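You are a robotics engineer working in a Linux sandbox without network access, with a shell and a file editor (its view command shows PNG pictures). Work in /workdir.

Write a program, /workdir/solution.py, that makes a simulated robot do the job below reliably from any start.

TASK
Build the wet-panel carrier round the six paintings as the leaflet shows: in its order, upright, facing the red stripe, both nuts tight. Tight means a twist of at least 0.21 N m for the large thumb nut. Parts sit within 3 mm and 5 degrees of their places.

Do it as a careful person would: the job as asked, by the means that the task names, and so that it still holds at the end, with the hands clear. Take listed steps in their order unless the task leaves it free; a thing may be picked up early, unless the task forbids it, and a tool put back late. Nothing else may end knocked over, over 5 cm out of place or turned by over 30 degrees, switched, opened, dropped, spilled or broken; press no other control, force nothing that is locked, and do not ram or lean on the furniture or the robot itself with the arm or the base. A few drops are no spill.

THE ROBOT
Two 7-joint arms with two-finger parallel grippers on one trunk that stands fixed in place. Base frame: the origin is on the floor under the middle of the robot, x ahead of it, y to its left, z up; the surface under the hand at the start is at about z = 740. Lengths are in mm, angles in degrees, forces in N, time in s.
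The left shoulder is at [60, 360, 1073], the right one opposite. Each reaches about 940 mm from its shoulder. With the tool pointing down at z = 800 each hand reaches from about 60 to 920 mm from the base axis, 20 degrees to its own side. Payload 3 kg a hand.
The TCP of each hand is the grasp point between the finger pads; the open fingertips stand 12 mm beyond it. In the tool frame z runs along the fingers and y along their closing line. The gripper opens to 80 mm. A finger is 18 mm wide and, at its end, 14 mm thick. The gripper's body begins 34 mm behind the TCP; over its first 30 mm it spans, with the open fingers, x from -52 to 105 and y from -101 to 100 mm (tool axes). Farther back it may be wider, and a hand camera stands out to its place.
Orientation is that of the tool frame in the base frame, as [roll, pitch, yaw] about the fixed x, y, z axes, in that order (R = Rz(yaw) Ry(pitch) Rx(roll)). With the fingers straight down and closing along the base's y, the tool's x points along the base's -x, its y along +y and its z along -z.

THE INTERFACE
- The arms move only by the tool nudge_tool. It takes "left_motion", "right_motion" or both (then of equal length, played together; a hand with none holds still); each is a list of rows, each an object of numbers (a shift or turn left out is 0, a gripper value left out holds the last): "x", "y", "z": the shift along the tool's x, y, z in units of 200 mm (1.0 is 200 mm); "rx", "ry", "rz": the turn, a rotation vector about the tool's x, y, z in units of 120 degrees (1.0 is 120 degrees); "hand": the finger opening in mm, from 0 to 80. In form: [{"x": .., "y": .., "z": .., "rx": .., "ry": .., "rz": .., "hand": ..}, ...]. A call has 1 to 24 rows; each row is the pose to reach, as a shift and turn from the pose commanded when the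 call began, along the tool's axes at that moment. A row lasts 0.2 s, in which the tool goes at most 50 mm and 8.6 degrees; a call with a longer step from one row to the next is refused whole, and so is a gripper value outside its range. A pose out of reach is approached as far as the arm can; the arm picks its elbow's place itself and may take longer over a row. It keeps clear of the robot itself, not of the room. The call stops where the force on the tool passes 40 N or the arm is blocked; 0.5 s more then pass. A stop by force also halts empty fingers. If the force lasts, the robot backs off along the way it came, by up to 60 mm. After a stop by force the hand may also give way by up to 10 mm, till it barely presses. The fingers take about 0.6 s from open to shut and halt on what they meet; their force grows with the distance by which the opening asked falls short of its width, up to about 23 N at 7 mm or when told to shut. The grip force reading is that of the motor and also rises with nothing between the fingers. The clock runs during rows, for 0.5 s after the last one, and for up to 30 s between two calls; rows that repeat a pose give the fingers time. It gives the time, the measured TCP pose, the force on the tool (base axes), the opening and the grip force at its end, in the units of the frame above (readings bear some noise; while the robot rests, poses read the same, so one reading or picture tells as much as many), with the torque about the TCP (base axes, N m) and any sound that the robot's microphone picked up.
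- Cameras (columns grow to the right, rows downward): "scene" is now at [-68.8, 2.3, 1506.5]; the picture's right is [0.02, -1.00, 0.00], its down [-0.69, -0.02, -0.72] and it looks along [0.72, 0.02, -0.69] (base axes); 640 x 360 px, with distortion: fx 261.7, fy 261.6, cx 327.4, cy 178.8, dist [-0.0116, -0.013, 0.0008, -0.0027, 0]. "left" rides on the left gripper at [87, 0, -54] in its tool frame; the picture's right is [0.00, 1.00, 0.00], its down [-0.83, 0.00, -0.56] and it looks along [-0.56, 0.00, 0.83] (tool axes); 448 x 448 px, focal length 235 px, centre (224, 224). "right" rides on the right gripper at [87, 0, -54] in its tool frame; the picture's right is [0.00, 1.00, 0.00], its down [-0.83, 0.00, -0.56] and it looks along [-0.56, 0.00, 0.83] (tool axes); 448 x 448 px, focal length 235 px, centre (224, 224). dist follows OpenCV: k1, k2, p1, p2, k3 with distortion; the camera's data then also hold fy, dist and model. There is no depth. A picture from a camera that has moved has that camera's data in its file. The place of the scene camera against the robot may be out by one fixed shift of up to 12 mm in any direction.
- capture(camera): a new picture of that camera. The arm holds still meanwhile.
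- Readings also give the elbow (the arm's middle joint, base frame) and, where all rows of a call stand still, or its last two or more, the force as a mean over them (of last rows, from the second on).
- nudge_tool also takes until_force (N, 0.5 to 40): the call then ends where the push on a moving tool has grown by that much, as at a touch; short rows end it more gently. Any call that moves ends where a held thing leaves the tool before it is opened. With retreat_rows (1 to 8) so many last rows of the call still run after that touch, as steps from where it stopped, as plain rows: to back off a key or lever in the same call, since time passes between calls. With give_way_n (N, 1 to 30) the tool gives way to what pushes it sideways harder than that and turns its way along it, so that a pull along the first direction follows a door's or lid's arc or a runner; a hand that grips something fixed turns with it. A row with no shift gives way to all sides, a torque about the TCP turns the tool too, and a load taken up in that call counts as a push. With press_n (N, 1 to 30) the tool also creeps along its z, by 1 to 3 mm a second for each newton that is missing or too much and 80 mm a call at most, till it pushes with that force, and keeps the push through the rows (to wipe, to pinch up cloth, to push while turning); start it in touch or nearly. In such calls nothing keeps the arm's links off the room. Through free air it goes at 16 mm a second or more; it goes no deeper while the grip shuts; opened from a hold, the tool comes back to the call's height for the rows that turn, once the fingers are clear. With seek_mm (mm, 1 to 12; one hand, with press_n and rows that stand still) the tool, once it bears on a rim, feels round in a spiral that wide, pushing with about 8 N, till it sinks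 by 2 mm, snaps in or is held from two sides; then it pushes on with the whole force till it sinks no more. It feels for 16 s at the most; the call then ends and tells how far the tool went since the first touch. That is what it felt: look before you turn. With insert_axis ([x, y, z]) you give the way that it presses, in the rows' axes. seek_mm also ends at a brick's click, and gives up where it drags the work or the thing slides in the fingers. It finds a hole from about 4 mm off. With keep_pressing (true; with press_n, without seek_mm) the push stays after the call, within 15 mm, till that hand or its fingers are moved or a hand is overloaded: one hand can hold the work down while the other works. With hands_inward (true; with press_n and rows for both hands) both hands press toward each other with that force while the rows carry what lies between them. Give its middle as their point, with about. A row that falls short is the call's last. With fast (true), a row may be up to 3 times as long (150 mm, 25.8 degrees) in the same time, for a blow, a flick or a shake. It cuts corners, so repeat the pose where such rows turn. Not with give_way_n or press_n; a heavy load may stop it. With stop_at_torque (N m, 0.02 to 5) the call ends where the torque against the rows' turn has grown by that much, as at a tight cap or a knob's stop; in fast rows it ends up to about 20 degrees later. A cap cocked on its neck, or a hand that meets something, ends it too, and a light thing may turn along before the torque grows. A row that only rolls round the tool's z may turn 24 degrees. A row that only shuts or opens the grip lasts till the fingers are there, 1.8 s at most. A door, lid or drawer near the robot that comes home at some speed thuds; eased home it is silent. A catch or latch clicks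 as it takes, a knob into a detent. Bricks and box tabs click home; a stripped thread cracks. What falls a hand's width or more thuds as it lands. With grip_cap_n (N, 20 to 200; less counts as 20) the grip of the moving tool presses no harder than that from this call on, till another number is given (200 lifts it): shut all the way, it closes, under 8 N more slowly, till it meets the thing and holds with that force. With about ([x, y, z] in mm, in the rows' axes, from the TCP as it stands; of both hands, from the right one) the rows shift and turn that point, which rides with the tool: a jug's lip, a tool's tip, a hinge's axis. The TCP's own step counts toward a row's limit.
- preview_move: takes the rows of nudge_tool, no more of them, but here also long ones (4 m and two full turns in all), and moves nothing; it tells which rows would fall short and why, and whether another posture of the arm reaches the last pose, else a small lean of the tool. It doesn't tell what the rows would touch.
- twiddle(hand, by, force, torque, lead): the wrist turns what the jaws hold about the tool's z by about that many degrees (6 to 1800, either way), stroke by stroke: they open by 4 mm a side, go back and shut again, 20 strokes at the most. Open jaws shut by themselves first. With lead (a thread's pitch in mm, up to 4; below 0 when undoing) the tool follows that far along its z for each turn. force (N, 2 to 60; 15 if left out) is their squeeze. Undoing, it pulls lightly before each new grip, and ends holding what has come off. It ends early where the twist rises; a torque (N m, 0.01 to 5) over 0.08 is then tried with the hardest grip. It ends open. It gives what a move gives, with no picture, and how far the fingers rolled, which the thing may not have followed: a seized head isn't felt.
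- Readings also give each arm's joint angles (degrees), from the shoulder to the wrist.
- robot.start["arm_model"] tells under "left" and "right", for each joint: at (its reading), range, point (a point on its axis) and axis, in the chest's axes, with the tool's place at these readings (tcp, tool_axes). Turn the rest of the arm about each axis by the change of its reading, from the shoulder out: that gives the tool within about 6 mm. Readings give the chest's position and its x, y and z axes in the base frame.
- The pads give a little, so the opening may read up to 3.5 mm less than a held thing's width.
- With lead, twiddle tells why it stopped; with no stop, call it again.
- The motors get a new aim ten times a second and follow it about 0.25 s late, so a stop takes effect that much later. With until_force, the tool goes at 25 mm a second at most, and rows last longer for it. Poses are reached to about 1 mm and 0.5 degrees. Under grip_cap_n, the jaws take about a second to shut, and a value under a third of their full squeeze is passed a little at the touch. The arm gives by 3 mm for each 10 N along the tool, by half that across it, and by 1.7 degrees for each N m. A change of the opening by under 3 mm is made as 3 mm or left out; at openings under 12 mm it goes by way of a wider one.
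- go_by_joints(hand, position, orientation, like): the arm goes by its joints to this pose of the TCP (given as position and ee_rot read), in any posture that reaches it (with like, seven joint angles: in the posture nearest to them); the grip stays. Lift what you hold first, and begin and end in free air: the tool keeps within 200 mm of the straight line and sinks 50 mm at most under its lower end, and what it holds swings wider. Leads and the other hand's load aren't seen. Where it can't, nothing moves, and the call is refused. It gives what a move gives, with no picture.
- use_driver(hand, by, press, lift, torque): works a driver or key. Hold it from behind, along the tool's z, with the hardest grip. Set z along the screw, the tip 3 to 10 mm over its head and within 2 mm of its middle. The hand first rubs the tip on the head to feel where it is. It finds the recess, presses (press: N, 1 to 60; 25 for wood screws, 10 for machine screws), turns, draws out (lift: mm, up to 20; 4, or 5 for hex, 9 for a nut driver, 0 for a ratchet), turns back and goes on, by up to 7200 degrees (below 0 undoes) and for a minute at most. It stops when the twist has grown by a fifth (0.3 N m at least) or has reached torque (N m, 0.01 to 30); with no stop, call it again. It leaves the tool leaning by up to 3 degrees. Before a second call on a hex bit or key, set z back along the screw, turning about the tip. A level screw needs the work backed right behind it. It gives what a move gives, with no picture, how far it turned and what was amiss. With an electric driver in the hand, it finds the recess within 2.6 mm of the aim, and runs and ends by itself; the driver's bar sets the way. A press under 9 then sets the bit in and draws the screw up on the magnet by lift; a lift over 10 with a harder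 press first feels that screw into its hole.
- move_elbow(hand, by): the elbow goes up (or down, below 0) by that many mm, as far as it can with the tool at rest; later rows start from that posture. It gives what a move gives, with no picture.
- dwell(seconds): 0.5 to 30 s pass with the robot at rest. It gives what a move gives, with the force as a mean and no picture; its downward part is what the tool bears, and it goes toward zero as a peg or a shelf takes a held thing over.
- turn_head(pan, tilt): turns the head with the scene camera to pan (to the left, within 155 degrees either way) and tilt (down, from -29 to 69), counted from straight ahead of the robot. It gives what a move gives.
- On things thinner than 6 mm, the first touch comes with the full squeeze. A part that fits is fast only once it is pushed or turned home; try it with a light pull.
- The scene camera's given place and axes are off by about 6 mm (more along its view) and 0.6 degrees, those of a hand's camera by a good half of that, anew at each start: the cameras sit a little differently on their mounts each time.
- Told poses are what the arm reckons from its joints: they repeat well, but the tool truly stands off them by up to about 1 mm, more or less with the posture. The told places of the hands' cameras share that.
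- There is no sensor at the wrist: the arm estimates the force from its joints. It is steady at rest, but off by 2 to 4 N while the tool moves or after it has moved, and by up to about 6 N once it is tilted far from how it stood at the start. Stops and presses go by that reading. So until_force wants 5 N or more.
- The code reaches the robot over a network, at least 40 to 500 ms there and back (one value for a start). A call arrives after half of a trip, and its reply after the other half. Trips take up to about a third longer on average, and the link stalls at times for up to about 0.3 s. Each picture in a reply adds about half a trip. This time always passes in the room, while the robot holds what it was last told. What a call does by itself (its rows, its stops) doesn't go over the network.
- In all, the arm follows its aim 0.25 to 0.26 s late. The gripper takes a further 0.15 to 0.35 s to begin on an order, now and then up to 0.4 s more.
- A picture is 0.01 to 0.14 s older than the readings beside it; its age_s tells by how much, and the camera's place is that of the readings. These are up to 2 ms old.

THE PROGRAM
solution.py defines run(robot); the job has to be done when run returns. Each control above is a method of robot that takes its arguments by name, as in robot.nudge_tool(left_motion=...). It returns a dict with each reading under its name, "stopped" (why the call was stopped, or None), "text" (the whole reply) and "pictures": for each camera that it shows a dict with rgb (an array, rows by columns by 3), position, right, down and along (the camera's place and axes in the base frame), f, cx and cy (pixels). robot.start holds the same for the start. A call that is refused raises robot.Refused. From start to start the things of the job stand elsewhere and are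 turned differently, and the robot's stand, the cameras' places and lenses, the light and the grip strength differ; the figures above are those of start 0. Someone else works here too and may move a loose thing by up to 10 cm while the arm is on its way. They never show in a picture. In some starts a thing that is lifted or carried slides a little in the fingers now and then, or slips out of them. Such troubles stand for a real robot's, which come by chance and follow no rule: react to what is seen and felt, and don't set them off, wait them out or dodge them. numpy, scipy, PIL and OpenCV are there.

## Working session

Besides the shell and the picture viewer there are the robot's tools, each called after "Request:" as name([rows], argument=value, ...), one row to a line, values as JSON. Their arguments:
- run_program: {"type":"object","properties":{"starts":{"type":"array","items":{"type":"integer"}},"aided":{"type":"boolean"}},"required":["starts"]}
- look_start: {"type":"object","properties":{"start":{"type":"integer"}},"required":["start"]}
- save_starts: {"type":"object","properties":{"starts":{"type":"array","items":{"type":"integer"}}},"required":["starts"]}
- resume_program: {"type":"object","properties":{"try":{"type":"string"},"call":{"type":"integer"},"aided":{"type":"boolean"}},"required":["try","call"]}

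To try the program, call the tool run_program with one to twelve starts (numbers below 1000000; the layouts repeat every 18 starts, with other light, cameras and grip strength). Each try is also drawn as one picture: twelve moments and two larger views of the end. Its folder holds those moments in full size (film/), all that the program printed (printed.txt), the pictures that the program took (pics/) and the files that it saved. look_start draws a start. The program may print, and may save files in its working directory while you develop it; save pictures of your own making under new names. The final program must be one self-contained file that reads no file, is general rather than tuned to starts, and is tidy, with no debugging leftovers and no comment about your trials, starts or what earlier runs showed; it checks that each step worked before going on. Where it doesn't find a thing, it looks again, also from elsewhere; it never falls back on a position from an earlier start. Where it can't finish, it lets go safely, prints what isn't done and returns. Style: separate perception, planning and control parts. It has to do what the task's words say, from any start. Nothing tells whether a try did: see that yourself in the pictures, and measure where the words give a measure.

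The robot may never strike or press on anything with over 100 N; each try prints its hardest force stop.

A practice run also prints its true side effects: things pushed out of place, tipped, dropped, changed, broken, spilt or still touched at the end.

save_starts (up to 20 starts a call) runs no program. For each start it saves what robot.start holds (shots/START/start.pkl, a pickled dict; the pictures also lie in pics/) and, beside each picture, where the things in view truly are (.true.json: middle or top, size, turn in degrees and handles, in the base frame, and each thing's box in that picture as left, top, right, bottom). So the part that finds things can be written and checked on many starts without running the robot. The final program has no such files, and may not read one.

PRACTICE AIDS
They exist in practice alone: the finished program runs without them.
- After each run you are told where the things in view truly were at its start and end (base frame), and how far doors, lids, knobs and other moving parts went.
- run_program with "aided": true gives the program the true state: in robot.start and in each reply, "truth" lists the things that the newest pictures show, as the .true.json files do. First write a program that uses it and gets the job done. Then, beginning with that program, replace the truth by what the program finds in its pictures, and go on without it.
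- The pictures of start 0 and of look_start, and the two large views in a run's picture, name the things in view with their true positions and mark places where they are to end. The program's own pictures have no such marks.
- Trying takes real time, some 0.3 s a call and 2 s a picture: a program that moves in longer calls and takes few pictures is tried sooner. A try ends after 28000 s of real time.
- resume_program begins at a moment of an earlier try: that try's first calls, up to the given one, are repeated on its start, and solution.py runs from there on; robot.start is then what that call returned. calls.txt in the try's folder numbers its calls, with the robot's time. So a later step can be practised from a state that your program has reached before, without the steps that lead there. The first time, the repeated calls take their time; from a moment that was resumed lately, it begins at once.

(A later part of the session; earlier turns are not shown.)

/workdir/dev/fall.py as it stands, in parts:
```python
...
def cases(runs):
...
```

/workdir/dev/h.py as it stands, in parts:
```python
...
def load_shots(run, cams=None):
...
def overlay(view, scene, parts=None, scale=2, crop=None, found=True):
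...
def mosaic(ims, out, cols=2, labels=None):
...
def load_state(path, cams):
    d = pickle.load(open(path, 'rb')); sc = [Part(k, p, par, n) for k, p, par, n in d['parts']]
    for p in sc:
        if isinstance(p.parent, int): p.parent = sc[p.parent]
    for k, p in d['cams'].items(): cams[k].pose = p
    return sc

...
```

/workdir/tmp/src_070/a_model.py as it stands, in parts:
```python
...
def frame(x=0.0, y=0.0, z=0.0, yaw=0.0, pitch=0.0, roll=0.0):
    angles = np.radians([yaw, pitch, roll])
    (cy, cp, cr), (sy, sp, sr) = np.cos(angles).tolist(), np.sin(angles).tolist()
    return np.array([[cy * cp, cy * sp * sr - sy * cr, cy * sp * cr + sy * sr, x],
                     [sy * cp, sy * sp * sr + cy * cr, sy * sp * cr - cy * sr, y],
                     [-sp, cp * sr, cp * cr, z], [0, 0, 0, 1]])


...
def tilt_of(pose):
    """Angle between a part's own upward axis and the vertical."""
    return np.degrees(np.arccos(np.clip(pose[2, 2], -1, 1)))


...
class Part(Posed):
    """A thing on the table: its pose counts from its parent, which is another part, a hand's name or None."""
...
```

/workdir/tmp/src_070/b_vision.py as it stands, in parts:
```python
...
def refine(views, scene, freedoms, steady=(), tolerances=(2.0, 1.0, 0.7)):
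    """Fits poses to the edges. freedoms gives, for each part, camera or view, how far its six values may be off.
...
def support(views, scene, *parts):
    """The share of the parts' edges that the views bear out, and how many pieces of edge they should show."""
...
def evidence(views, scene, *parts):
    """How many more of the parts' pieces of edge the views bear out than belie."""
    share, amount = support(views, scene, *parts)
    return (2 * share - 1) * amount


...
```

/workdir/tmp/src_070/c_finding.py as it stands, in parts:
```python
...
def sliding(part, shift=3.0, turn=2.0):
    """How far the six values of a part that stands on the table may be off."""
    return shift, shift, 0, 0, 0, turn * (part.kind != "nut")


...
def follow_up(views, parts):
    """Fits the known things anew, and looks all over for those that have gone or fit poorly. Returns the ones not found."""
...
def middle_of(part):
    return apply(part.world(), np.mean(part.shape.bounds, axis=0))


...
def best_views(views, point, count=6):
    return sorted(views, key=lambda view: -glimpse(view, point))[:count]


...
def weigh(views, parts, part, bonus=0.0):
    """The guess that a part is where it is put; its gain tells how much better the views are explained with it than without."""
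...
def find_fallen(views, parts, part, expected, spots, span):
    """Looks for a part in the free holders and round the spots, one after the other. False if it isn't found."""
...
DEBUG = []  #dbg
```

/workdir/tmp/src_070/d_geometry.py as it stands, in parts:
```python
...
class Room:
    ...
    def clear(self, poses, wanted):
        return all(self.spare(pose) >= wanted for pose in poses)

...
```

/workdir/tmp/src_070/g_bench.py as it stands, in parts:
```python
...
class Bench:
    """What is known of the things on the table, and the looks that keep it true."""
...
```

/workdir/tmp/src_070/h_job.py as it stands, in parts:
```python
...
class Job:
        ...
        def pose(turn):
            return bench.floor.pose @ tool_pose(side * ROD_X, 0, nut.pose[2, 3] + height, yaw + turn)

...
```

View /workdir/tmp/m1.png

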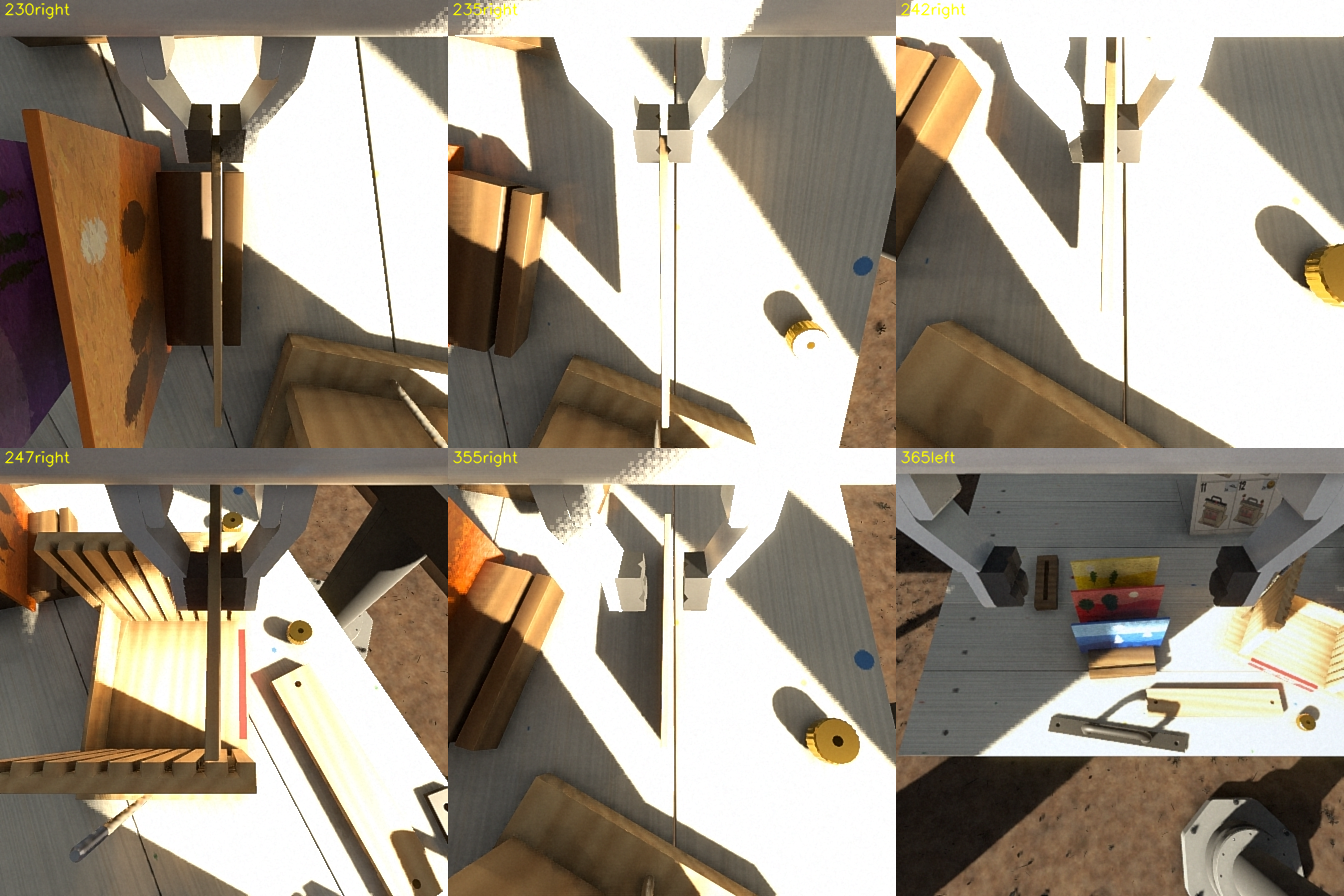

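```bash
cd /workdir; sed -n '/^def weigh/,/^def sky_lead/p' src/c_finding.py; sed -n '/^class Overhead/,/^def uncovered/p' src/c_finding.py; sed -n '/^def support/,/^def search_along/p' src/b_vision.py
```

```text
def weigh(views, parts, part, bonus=0.0):
    """The guess that a part is where it is put; its gain tells how much better the views are explained with it than without."""
    others = [thing for thing in parts if thing is not part]
    near = [thing for thing in others if np.linalg.norm(middle_of(thing) - middle_of(part)) < 220]
    gain = evidence(views, parts, part, *near) - (evidence(views, others, *near) if near else 0)
    if part.kind == "painting":
        gain -= 400 * max(0.2 - hue_shares(views, parts, part)[part.name], 0)
    elif part.kind in SLABS:
        gain -= 120 * max(0.6 - wood_share(views, parts, part), 0)
    return Guess(gain + bonus, support(views, parts, part)[0], part.parent, part.pose)


def holder_guesses(views, parts, part):
    for part.parent, pose in holder_places(parts, part):
        for shift in range(-40, 41, 20) if part.parent.kind == "rack" else [0]:
            part.pose = pose @ frame(x=shift)
            near = best_views(views, middle_of(part))
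            if part.parent.kind == "rack":
                search(near, parts, part, (10, 0, 0, 5, 0, 0), (1, 1, 1, 0.5, 1, 1))
            refine(near, parts, {part: (0.7, 0.7, 0.2, 0.7, 0.3, 0.3)}, tolerances=(1.5, 1.0))
            yield weigh(near, parts, part, 10)


def free_guesses(views, parts, part, spot, span, expected):
    """Guesses for a part that lies anyhow within a span of a spot, among them the pose that it is expected at."""
    others = Solids((thing.world(), thing.shape.boxes) for thing in parts if thing is not part)
    overhead = Overhead(best_views(views, np.r_[spot, TABLE], 8), (spot - span, spot + span), [])
    part.parent, poses = None, [expected]
    for attitude, level in itertools.product(ATTITUDES[part.kind], LEVELS):
        rest = raised(attitude, level - Solids([(attitude, part.shape.boxes)]).lowest())
        likely = overhead.likely_poses([part], 40, TURNS.get(part.kind, range(0, 360, 4)), rest)
        poses += [pose for pose in likely if Solids([(pose, part.shape.boxes)]).gap_to(others) > -12][:5]
    for part.pose in poses:
        near = best_views(views, middle_of(part))
        refine(near, parts, {part: ANYHOW}, tolerances=(4, 3, 2, 1))
        apart = all(np.linalg.norm(middle_of(thing) - middle_of(part)) > 8 for thing in parts if thing is not part)
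        if apart and at_rest(part, others):
            yield weigh(near, parts, part)


def sky_lead(views, scene, painting):
class Overhead:
    """What several views agree on at a given height, as maps seen from above.

    A cell holds a level edge's strength times the cosine and sine of twice its direction,
    so that clutter cancels out, and how far it stands out by the warm colour of wood.
    """

    CELL = 3.0

    def __init__(self, views, area, known, farthest=750.0):
        self.views, self.low, self.farthest = views, np.array(area[0], float), farthest
        self.count = np.ceil((np.array(area[1]) - self.low) / self.CELL).astype(int)
        self.masks = [uncovered(view, known).astype(np.float32) for view in views]
        self.levels = {}

    def level(self, height):
        if height not in self.levels:
            xs, ys = np.meshgrid(*[low + (np.arange(2 * count) - 0.5) * self.CELL / 2
                                   for low, count in zip(self.low, self.count)], indexing="ij")
            points = np.stack([xs, ys, np.full(xs.shape, TABLE + height)], -1)
            total, weights = 0.0, 0.6
            for view, mask in zip(self.views, self.masks):
                pixels, depth = view.project(points)
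                distance = np.linalg.norm(points - view.eye[:3, 3], axis=-1)
                weight = view.sample(pixels, mask) * view.shows(pixels) * np.clip((self.farthest - distance) / 250, 0, 1)
                total = total + weight[..., None] * self._features(view.sample(pixels), depth / view.focal[0])
                weights = weights + weight
            agreed = cv2.resize((total / weights[..., None]).astype(np.float32), tuple(self.count[::-1]),
                                interpolation=cv2.INTER_AREA)
            edges, warm = agreed[..., :2], np.maximum(agreed[..., 2] - 0.3, 0)
            self.levels[height] = np.dstack([cv2.GaussianBlur(edges, (0, 0), 0.6) - 0.7 * cv2.GaussianBlur(edges, (0, 0), 3.5),
                                             cv2.GaussianBlur(warm, (0, 0), 1.0) - cv2.GaussianBlur(warm, (0, 0), 9.0)])
        return self.levels[height]

    def _features(self, image, pixel_size):
        smooth = cv2.GaussianBlur(image @ OPPONENT, (0, 0), 0.7)
        along_x, along_y = (cv2.Sobel(smooth, cv2.CV_32F, *order, scale=0.125) for order in ((0, 1), (1, 0)))
        xx, yy, xy = ((a * b).sum(-1) for a, b in ((along_x, along_x), (along_y, along_y), (along_x, along_y)))
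        light = np.abs(smooth[..., 0]) + 25
        contrast = np.sqrt((xx + yy) * 150 / light) * pixel_size / (self.CELL / 2)
        strength = sureness(contrast / 1.6) / (xx + yy + 1e-6)
        return np.dstack([(yy - xx) * strength, -2 * xy * strength, np.clip(smooth[..., 1] / light * 6 - 0.5, 0, 1)])

    def likely_poses(self, group, count, yaws, rest=frame()):
        """The poses at which a group of parts fits best, the best first. rest is how it lies over a point of the table."""
        marks = landmarks(group, rest)
        pad = int(np.linalg.norm(marks[:, :2], axis=1).max() / self.CELL) + 2
        maps = {height: np.pad(self.level(height), ((pad, pad), (pad, pad), (0, 0))) for height in set(marks[:, 2])}
        peaks = []
        for yaw in yaws:
            cells = np.round(apply(frame(yaw=yaw), marks[:, :3])[:, :2] / self.CELL).astype(int) + pad
            score, answers = np.zeros(self.count, np.float32), {}
            for (i, j), (height, direction) in zip(cells, marks[:, 2:]):
                if (height, direction) not in answers:
                    twice = np.radians(2 * (direction + yaw))
                    answers[height, direction] = maps[height] @ np.float32(Z if direction < 0 else [np.cos(twice), np.sin(twice), 0])
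                score += answers[height, direction][i:i + self.count[0], j:j + self.count[1]]
            tops = np.argwhere(score >= cv2.dilate(score, np.ones((7, 7), np.uint8)))
            tops = tops[np.argsort(-score[tuple(tops.T)])[:count]]
            peaks += [(score[i, j], *(self.low + np.array([i, j]) * self.CELL), yaw) for i, j in tops]
        chosen = []
        for _, *peak in sorted(peaks, reverse=True):
            if all(np.hypot(peak[0] - x, peak[1] - y) > 14 or abs(wrap(peak[2] - yaw)) > 15 for x, y, yaw in chosen):
                chosen.append(peak)
            if len(chosen) == count:
                break
        return [frame(x, y, TABLE, yaw) @ rest for x, y, yaw in chosen]


def uncovered(view, parts):
def support(views, scene, *parts):
    """The share of the parts' edges that the views bear out, and how many pieces of edge they should show."""
    agreed = expected = 0.0
    for view in views:
        edges = Edges(view, parts, scene, 3)
        if len(edges.pixel):
            found, sure = edges.nearest(np.zeros(len(edges.pixel)), 1.0)
            agreed += (edges.weight * np.minimum(1.4 * sure, 1) * np.exp(-0.5 * (found / 0.8) ** 2)).sum()
            expected += edges.weight.sum()
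    return agreed / max(expected, 1.0), expected


def evidence(views, scene, *parts):
    """How many more of the parts' pieces of edge the views bear out than belie."""
    share, amount = support(views, scene, *parts)
    return (2 * share - 1) * amount


def search_along(views, scene, part):
```

```bash
cd /workdir/dev; cat > t143.py <<'E'
from fall import *
R='/workdir/runs/070_start209'; C=list(cases([R])); c=C[0]
V,cams=load_shots(R); views=[v for v in V if v.tag in c['tags']]
sc=load_state(f"{R}/c352.pkl",cams); p=[q for q in sc if q.kind=='guard' and q.parent is None][0]; last=p.pose
follow_up(views,[q for q in sc if q is not p]); DEBUG.clear()
spots=[last[:2,3]]+sorted(map(np.array,Bench.TILES),key=lambda tile:np.linalg.norm(tile-last[:2,3]))
print(find_fallen(views,sc,p,last,spots,230)); G=[d[1] for d in DEBUG if d[0]=='fallen'][-1]
for g in G[:8]: print('%.0f %.2f'%g[:2],middle_of(Part('guard',g.pose,g.parent)),'%.0f'%tilt_of(g.pose))
ph=p.pose; p.parent=None; p.pose=frame(555,-82,740,-90); bv=best_views(views,middle_of(p)); refine(bv,sc,{p:sliding(p)}); print(p.pose[:3,3],support(bv,sc,p),evidence(bv,sc,p),weigh(bv,sc,p)[:2])
ims=[overlay(v,sc,[p],scale=1) for v in bv[:3]]; p.pose=ph; ims+=[overlay(v,sc,[p],scale=1) for v in best_views(views,middle_of(p))[:3]]
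mosaic(ims,'../tmp/m1.png',3,['']*6)
E
python t143.py
```

```text
True
52 0.75 [ 717.62 -373.85  740.51] 90
52 0.74 [ 717.85 -373.99  739.84] 89
24 0.61 [643.65 316.6  740.26] 87
24 0.61 [642.87 317.56 741.46] 97
23 0.61 [643.61 316.65 740.25] 87
23 0.59 [398.19  82.32 757.31] 1
21 0.60 [639.89 321.34 740.55] 94
21 0.66 [533.52 339.72 753.04] 55
[555.04 -80.85 740.  ] (np.float64(0.5470488868598239), np.float64(115.26448577574688)) 10.84613150043779 (np.float64(10.846131500438048), np.float64(0.5470488868598239))
```

View /workdir/tmp/m1.png

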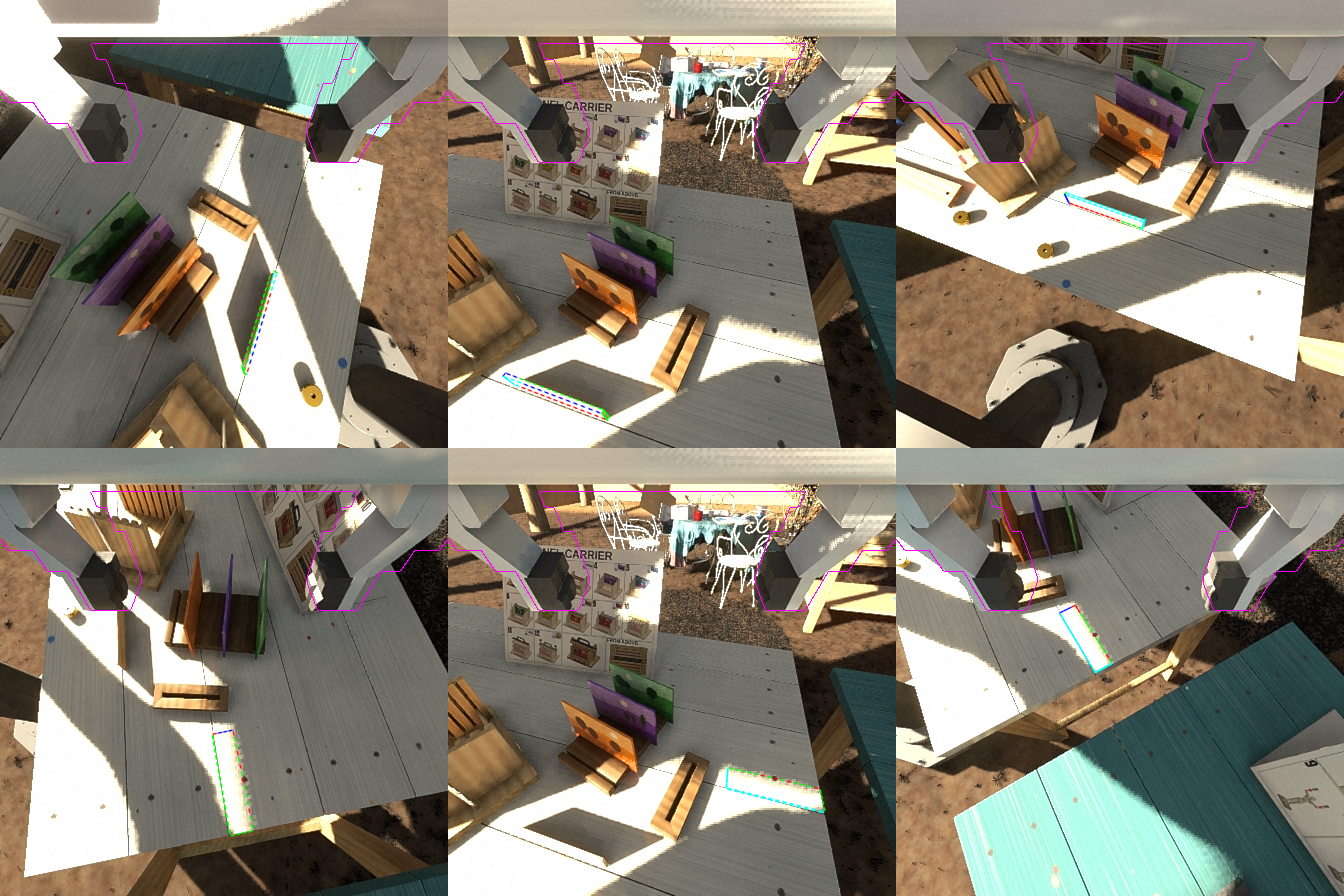

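```bash
cd /workdir; sed -n '14,62p;104,260p' src/b_vision.py
```

```text
class View(Posed):
    """One picture, with the state of both hands at its time."""

    def __init__(self, camera, picture, tools, gaps):
        self.camera, self.tools, self.gaps = camera, dict(tools), dict(gaps)
        self.focal = np.array([picture["f"], picture.get("fy", picture["f"])], float)
        self.centre = np.array([picture["cx"], picture["cy"]], float) - 0.5
        rgb = np.asarray(picture["rgb"])
        if "dist" in picture:
            matrix = np.array([[self.focal[0], 0, self.centre[0]], [0, self.focal[1], self.centre[1]], [0, 0, 1]])
            rgb = cv2.undistort(rgb, matrix, np.asarray(picture["dist"], float))
        self.rgb = rgb.astype(np.float32)
        self.size = np.array(rgb.shape[1::-1])
        self.told = camera_pose(picture)
        self.pose = np.eye(4)
        self.free = np.ones(rgb.shape[:2], bool)
        if camera.name in HANDS:
            self.tools[camera.name] = self.told @ inverse(camera.mount)
            self._mask_fingers()

    @property
    def eye(self):
        """The camera's pose: as told, with the mount's correction and this picture's own."""
        return self.told @ self.camera.pose @ self.pose

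    def project(self, points, eye=None):
        local = apply(inverse(self.eye if eye is None else eye), points)
        depth = np.maximum(local[..., 2], 1.0)
        return local[..., :2] / depth[..., None] * self.focal + self.centre, depth

    def shows(self, pixels, margin=3):
        inside = ((pixels >= margin) & (pixels < self.size - 1 - margin)).all(-1)
        index = np.where(inside[..., None], np.round(pixels), 0).astype(int)
        return inside & self.free[index[..., 1], index[..., 0]]

    def sample(self, pixels, image=None):
        flat = np.asarray(pixels, np.float32).reshape(len(pixels), -1, 2)
        values = cv2.remap(self.rgb if image is None else image, flat[..., 0], flat[..., 1], cv2.INTER_LINEAR,
                           borderMode=cv2.BORDER_REPLICATE)
        return values.reshape(pixels.shape[:-1] + values.shape[2:])

    def _mask_fingers(self):
        mask = np.zeros(self.free.shape, np.uint8)
        for box in finger_boxes(self.gaps[self.camera.name]):
            pixels, _ = self.project(box_corners(box), self.camera.mount @ self.camera.pose)
            cv2.fillConvexPoly(mask, cv2.convexHull(np.round(pixels).astype(np.int32)), 1)
        mask[-40:] = 1
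        self.free = cv2.dilate(mask, np.ones((7, 7), np.uint8)) == 0

class Edges:
    """The pieces of edge that a view should show, and the contrast found across each of them."""

    STEP = 0.5

    def __init__(self, view, parts, scene, reach):
        self.view, self.parts = view, parts
        eye = view.eye[:3, 3]
        columns = []
        for index, part in enumerate(parts):
            pose, pieces = part.world(view.tools), part.shape.pieces
            middle, along = apply(pose, pieces[:, :3]), pieces[:, 3:6] @ pose[:3, :3].T
            middle += pieces[:, 10:] * unit(np.cross(along, eye - middle) + 1e-9)
            columns.append(np.c_[middle, along * pieces[:, 6:7], pieces[:, 7:10] @ pose[:3, :3].T,
                                 apply(inverse(pose), middle), np.full(len(pieces), index)])
        table = np.vstack(columns)
        pixel, depth = view.project(table[:, :3])
        span = view.project(table[:, :3] + table[:, 3:6] / 2)[0] - view.project(table[:, :3] - table[:, 3:6] / 2)[0]
        length = np.linalg.norm(span, axis=1)
        keep = np.flatnonzero((depth > 25) & (length > 1.5) & view.shows(pixel - span * 0.4) & view.shows(pixel + span * 0.4))
        for shift in (-0.3, 0.3):
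            keep = keep[~hidden(table[keep, :3] + shift * table[keep, 3:6], view, scene)]
        table, self.pixel, span, length = table[keep], pixel[keep], span[keep], length[keep]
        self.local, self.owner = table[:, 9:12], table[:, 12].astype(int)
        self.normal = span[:, ::-1] * [1, -1] / length[:, None]
        self.offsets = np.arange(-reach, reach + 0.1, self.STEP)
        self.weight = np.minimum(length / 8, 1.0)
        self.contrast = np.zeros((len(keep), len(self.offsets)))
        if len(keep):
            self.weight *= np.where(self._crowded(), 0.15, 1.0)
            darker = ((view.project(table[:, :3] + table[:, 6:9])[0] - self.pixel) * self.normal).sum(1)
            self.contrast = self._contrast(span, np.sign(np.round(darker, 2)))

    def _crowded(self):
        """Pieces that run so close beside another that the two blur into one."""
        first, second = cKDTree(self.pixel).query_pairs(9.0, output_type="ndarray").T
        across = np.abs(((self.pixel[first] - self.pixel[second]) * self.normal[first]).sum(1))
        close = (np.abs((self.normal[first] * self.normal[second]).sum(1)) > 0.95) & (across < 2.6) & (across > 0.15)
        crowded = np.zeros(len(self.pixel), bool)
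        crowded[first[close]] = crowded[second[close]] = True
        return crowded

    def _contrast(self, span, darker):
        offsets = np.arange(self.offsets[0] - 2.5, self.offsets[-1] + 2.6, self.STEP)
        grid = (self.pixel[:, None, None] + offsets[None, :, None, None] * self.normal[:, None, None]
                + np.linspace(-0.38, 0.38, 7)[None, None, :, None] * span[:, None, None])
        profile = self.view.sample(grid).mean(2)
        slope = gaussian_filter1d(profile, 0.6 / self.STEP, axis=1, order=1)[:, 5:-5] / self.STEP
        light, warm, green = np.moveaxis(slope @ OPPONENT, -1, 0)
        contrast = np.sqrt(light ** 2 + warm ** 2 + green ** 2)
        contrast *= np.where(light * darker[:, None] > 0, 0.2, 1.0)
        return contrast * np.sqrt(150 / (profile.mean((1, 2))[:, None] + 25))

    def misfit(self):
        """Where the pieces are now expected, as offsets from where they were looked for, and in the room."""
        points = np.zeros_like(self.local)
        for index, part in enumerate(self.parts):
            mine = self.owner == index
            points[mine] = apply(part.world(self.view.tools), self.local[mine])
        return ((self.view.project(points)[0] - self.pixel) * self.normal).sum(1), points

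    def jacobian(self, points, item):
        """Change of those offsets with a twist of a part, a camera's mount or a view."""
        view, eye = self.view, self.view.eye
        local = apply(inverse(eye), points)
        scaled = self.normal * view.focal / local[:, 2:]
        gradient = np.c_[scaled, -(scaled * local[:, :2]).sum(1) / local[:, 2]] @ eye[:3, :3].T
        if isinstance(item, Part):
            pose = view.tools[item.parent] @ pads(item.pose) if item.held else item.world(view.tools)
            gradient *= np.array([part.rides_on(item) for part in self.parts])[self.owner][:, None]
        else:
            pose = eye
            gradient *= -float(item is view or item is view.camera)
        return np.c_[gradient @ pose[:3, :3], np.radians(np.cross(points - pose[:3, 3], gradient)) @ pose[:3, :3]]

    def nearest(self, expected, tolerance):
        """Offset and sureness of the edge in the picture that best answers each piece."""
        contrast = self.contrast
        peak = (contrast[:, 1:-1] >= contrast[:, :-2]) & (contrast[:, 1:-1] > contrast[:, 2:])
        closeness = np.exp(-0.5 * ((self.offsets[1:-1] - expected[:, None]) / tolerance) ** 2)
        best = np.argmax(peak * np.sqrt(contrast[:, 1:-1]) * sureness(contrast[:, 1:-1]) * closeness, axis=1) + 1
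        rows = np.arange(len(best))
        before, at, after = (contrast[rows, best + k] for k in (-1, 0, 1))
        fine = np.clip(0.5 * (after - before) / np.maximum(2 * at - before - after, 1e-6), -0.5, 0.5)
        return self.offsets[best] + fine * self.STEP, sureness(at) * peak[rows, best - 1]


OPPONENT = np.array([[0.33, 0.8, 0.6], [0.34, 0.0, -1.2], [0.33, -0.8, 0.6]], np.float32)


def sureness(contrast):
    return contrast ** 2 / (contrast ** 2 + 25.0)


def moving_parts(scene, items):
    return [part for part in scene if any(part.rides_on(item) for item in items)]


def search(views, scene, part, spans, steps):
    """Moves the part to the best pose on a grid of twists in its own frame."""
    axes = [np.arange(-round(span / step), round(span / step) + 1) * step if span else [0.0]
            for span, step in zip(spans, steps)]
    twists = np.array(list(itertools.product(*axes)), np.float32)
    total = np.zeros(len(twists))
    for view in views:
        probe = Edges(view, moving_parts(scene, [part]), scene, 1)
        if not len(probe.pixel):
            continue
        rates = np.abs(probe.jacobian(probe.misfit()[1], part))
        edges = Edges(view, probe.parts, scene, int(np.clip(np.percentile(rates @ spans, 90) + 2, 4, 45)))
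        rates = edges.jacobian(edges.misfit()[1], part).astype(np.float32) / edges.STEP
        blur = max(np.median(np.abs(rates) @ (np.array(steps) * (np.array(spans) > 0))) * 0.25, 0.7)
        answer = gaussian_filter1d(sureness(edges.contrast / 1.5), blur, axis=1)
        answer = (answer - answer.mean(1, keepdims=True)) * edges.weight[:, None]
        answer[:, [0, -1]] = 0
        last = answer.shape[1] - 1
        for piece, rate in zip(answer, rates):
            total += piece[np.clip(twists @ rate + (last / 2 + 0.5), 0, last).astype(int)]
    part.shift(twists[np.argmax(total - 1e-6 * np.abs(twists).sum(1))].astype(float))


def refine(views, scene, freedoms, steady=(), tolerances=(2.0, 1.0, 0.7)):
    """Fits poses to the edges. freedoms gives, for each part, camera or view, how far its six values may be off.

    Parts in steady are taken as known and help to place the cameras.
    Returns the standard error left in each of those values.
    """
    items = list(freedoms)
    parts = moving_parts(scene, [item for item in items if isinstance(item, Part)] + list(steady))
    starts = [item.pose for item in items]
    spread = np.concatenate([freedoms[item] for item in items]).astype(float)
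    loose = spread > 0
    prior = 1 / spread[loose] ** 2
    for tolerance in tolerances:
        all_edges = [Edges(view, parts, scene, int(2.5 * tolerance + 2)) for view in views]
        for _ in range(3):
            matrix = np.diag(prior)
            vector = -prior * np.concatenate([item.shift_since(start) for start, item in zip(starts, items)])[loose]
            for edges in all_edges:
                if not len(edges.pixel):
                    continue
                expected, points = edges.misfit()
                found, sure = edges.nearest(expected, tolerance * 1.5)
                error = found - expected
                weight = edges.weight * sure / (1 + (error / (0.7 * tolerance)) ** 2) ** 2 / 0.5 ** 2
                rates = np.hstack([edges.jacobian(points, item) for item in items])[:, loose]
                matrix += rates.T @ (rates * weight[:, None])
                vector += rates.T @ (weight * error)
            step = np.zeros(len(spread))
            step[loose] = np.linalg.solve(matrix, vector)
            for item, twist in zip(items, step.reshape(-1, 6)):
                item.shift(twist)
    errors = np.zeros(len(spread))
    errors[loose] = np.sqrt(np.diag(np.linalg.inv(matrix)))
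    return dict(zip(items, errors.reshape(-1, 6)))
```

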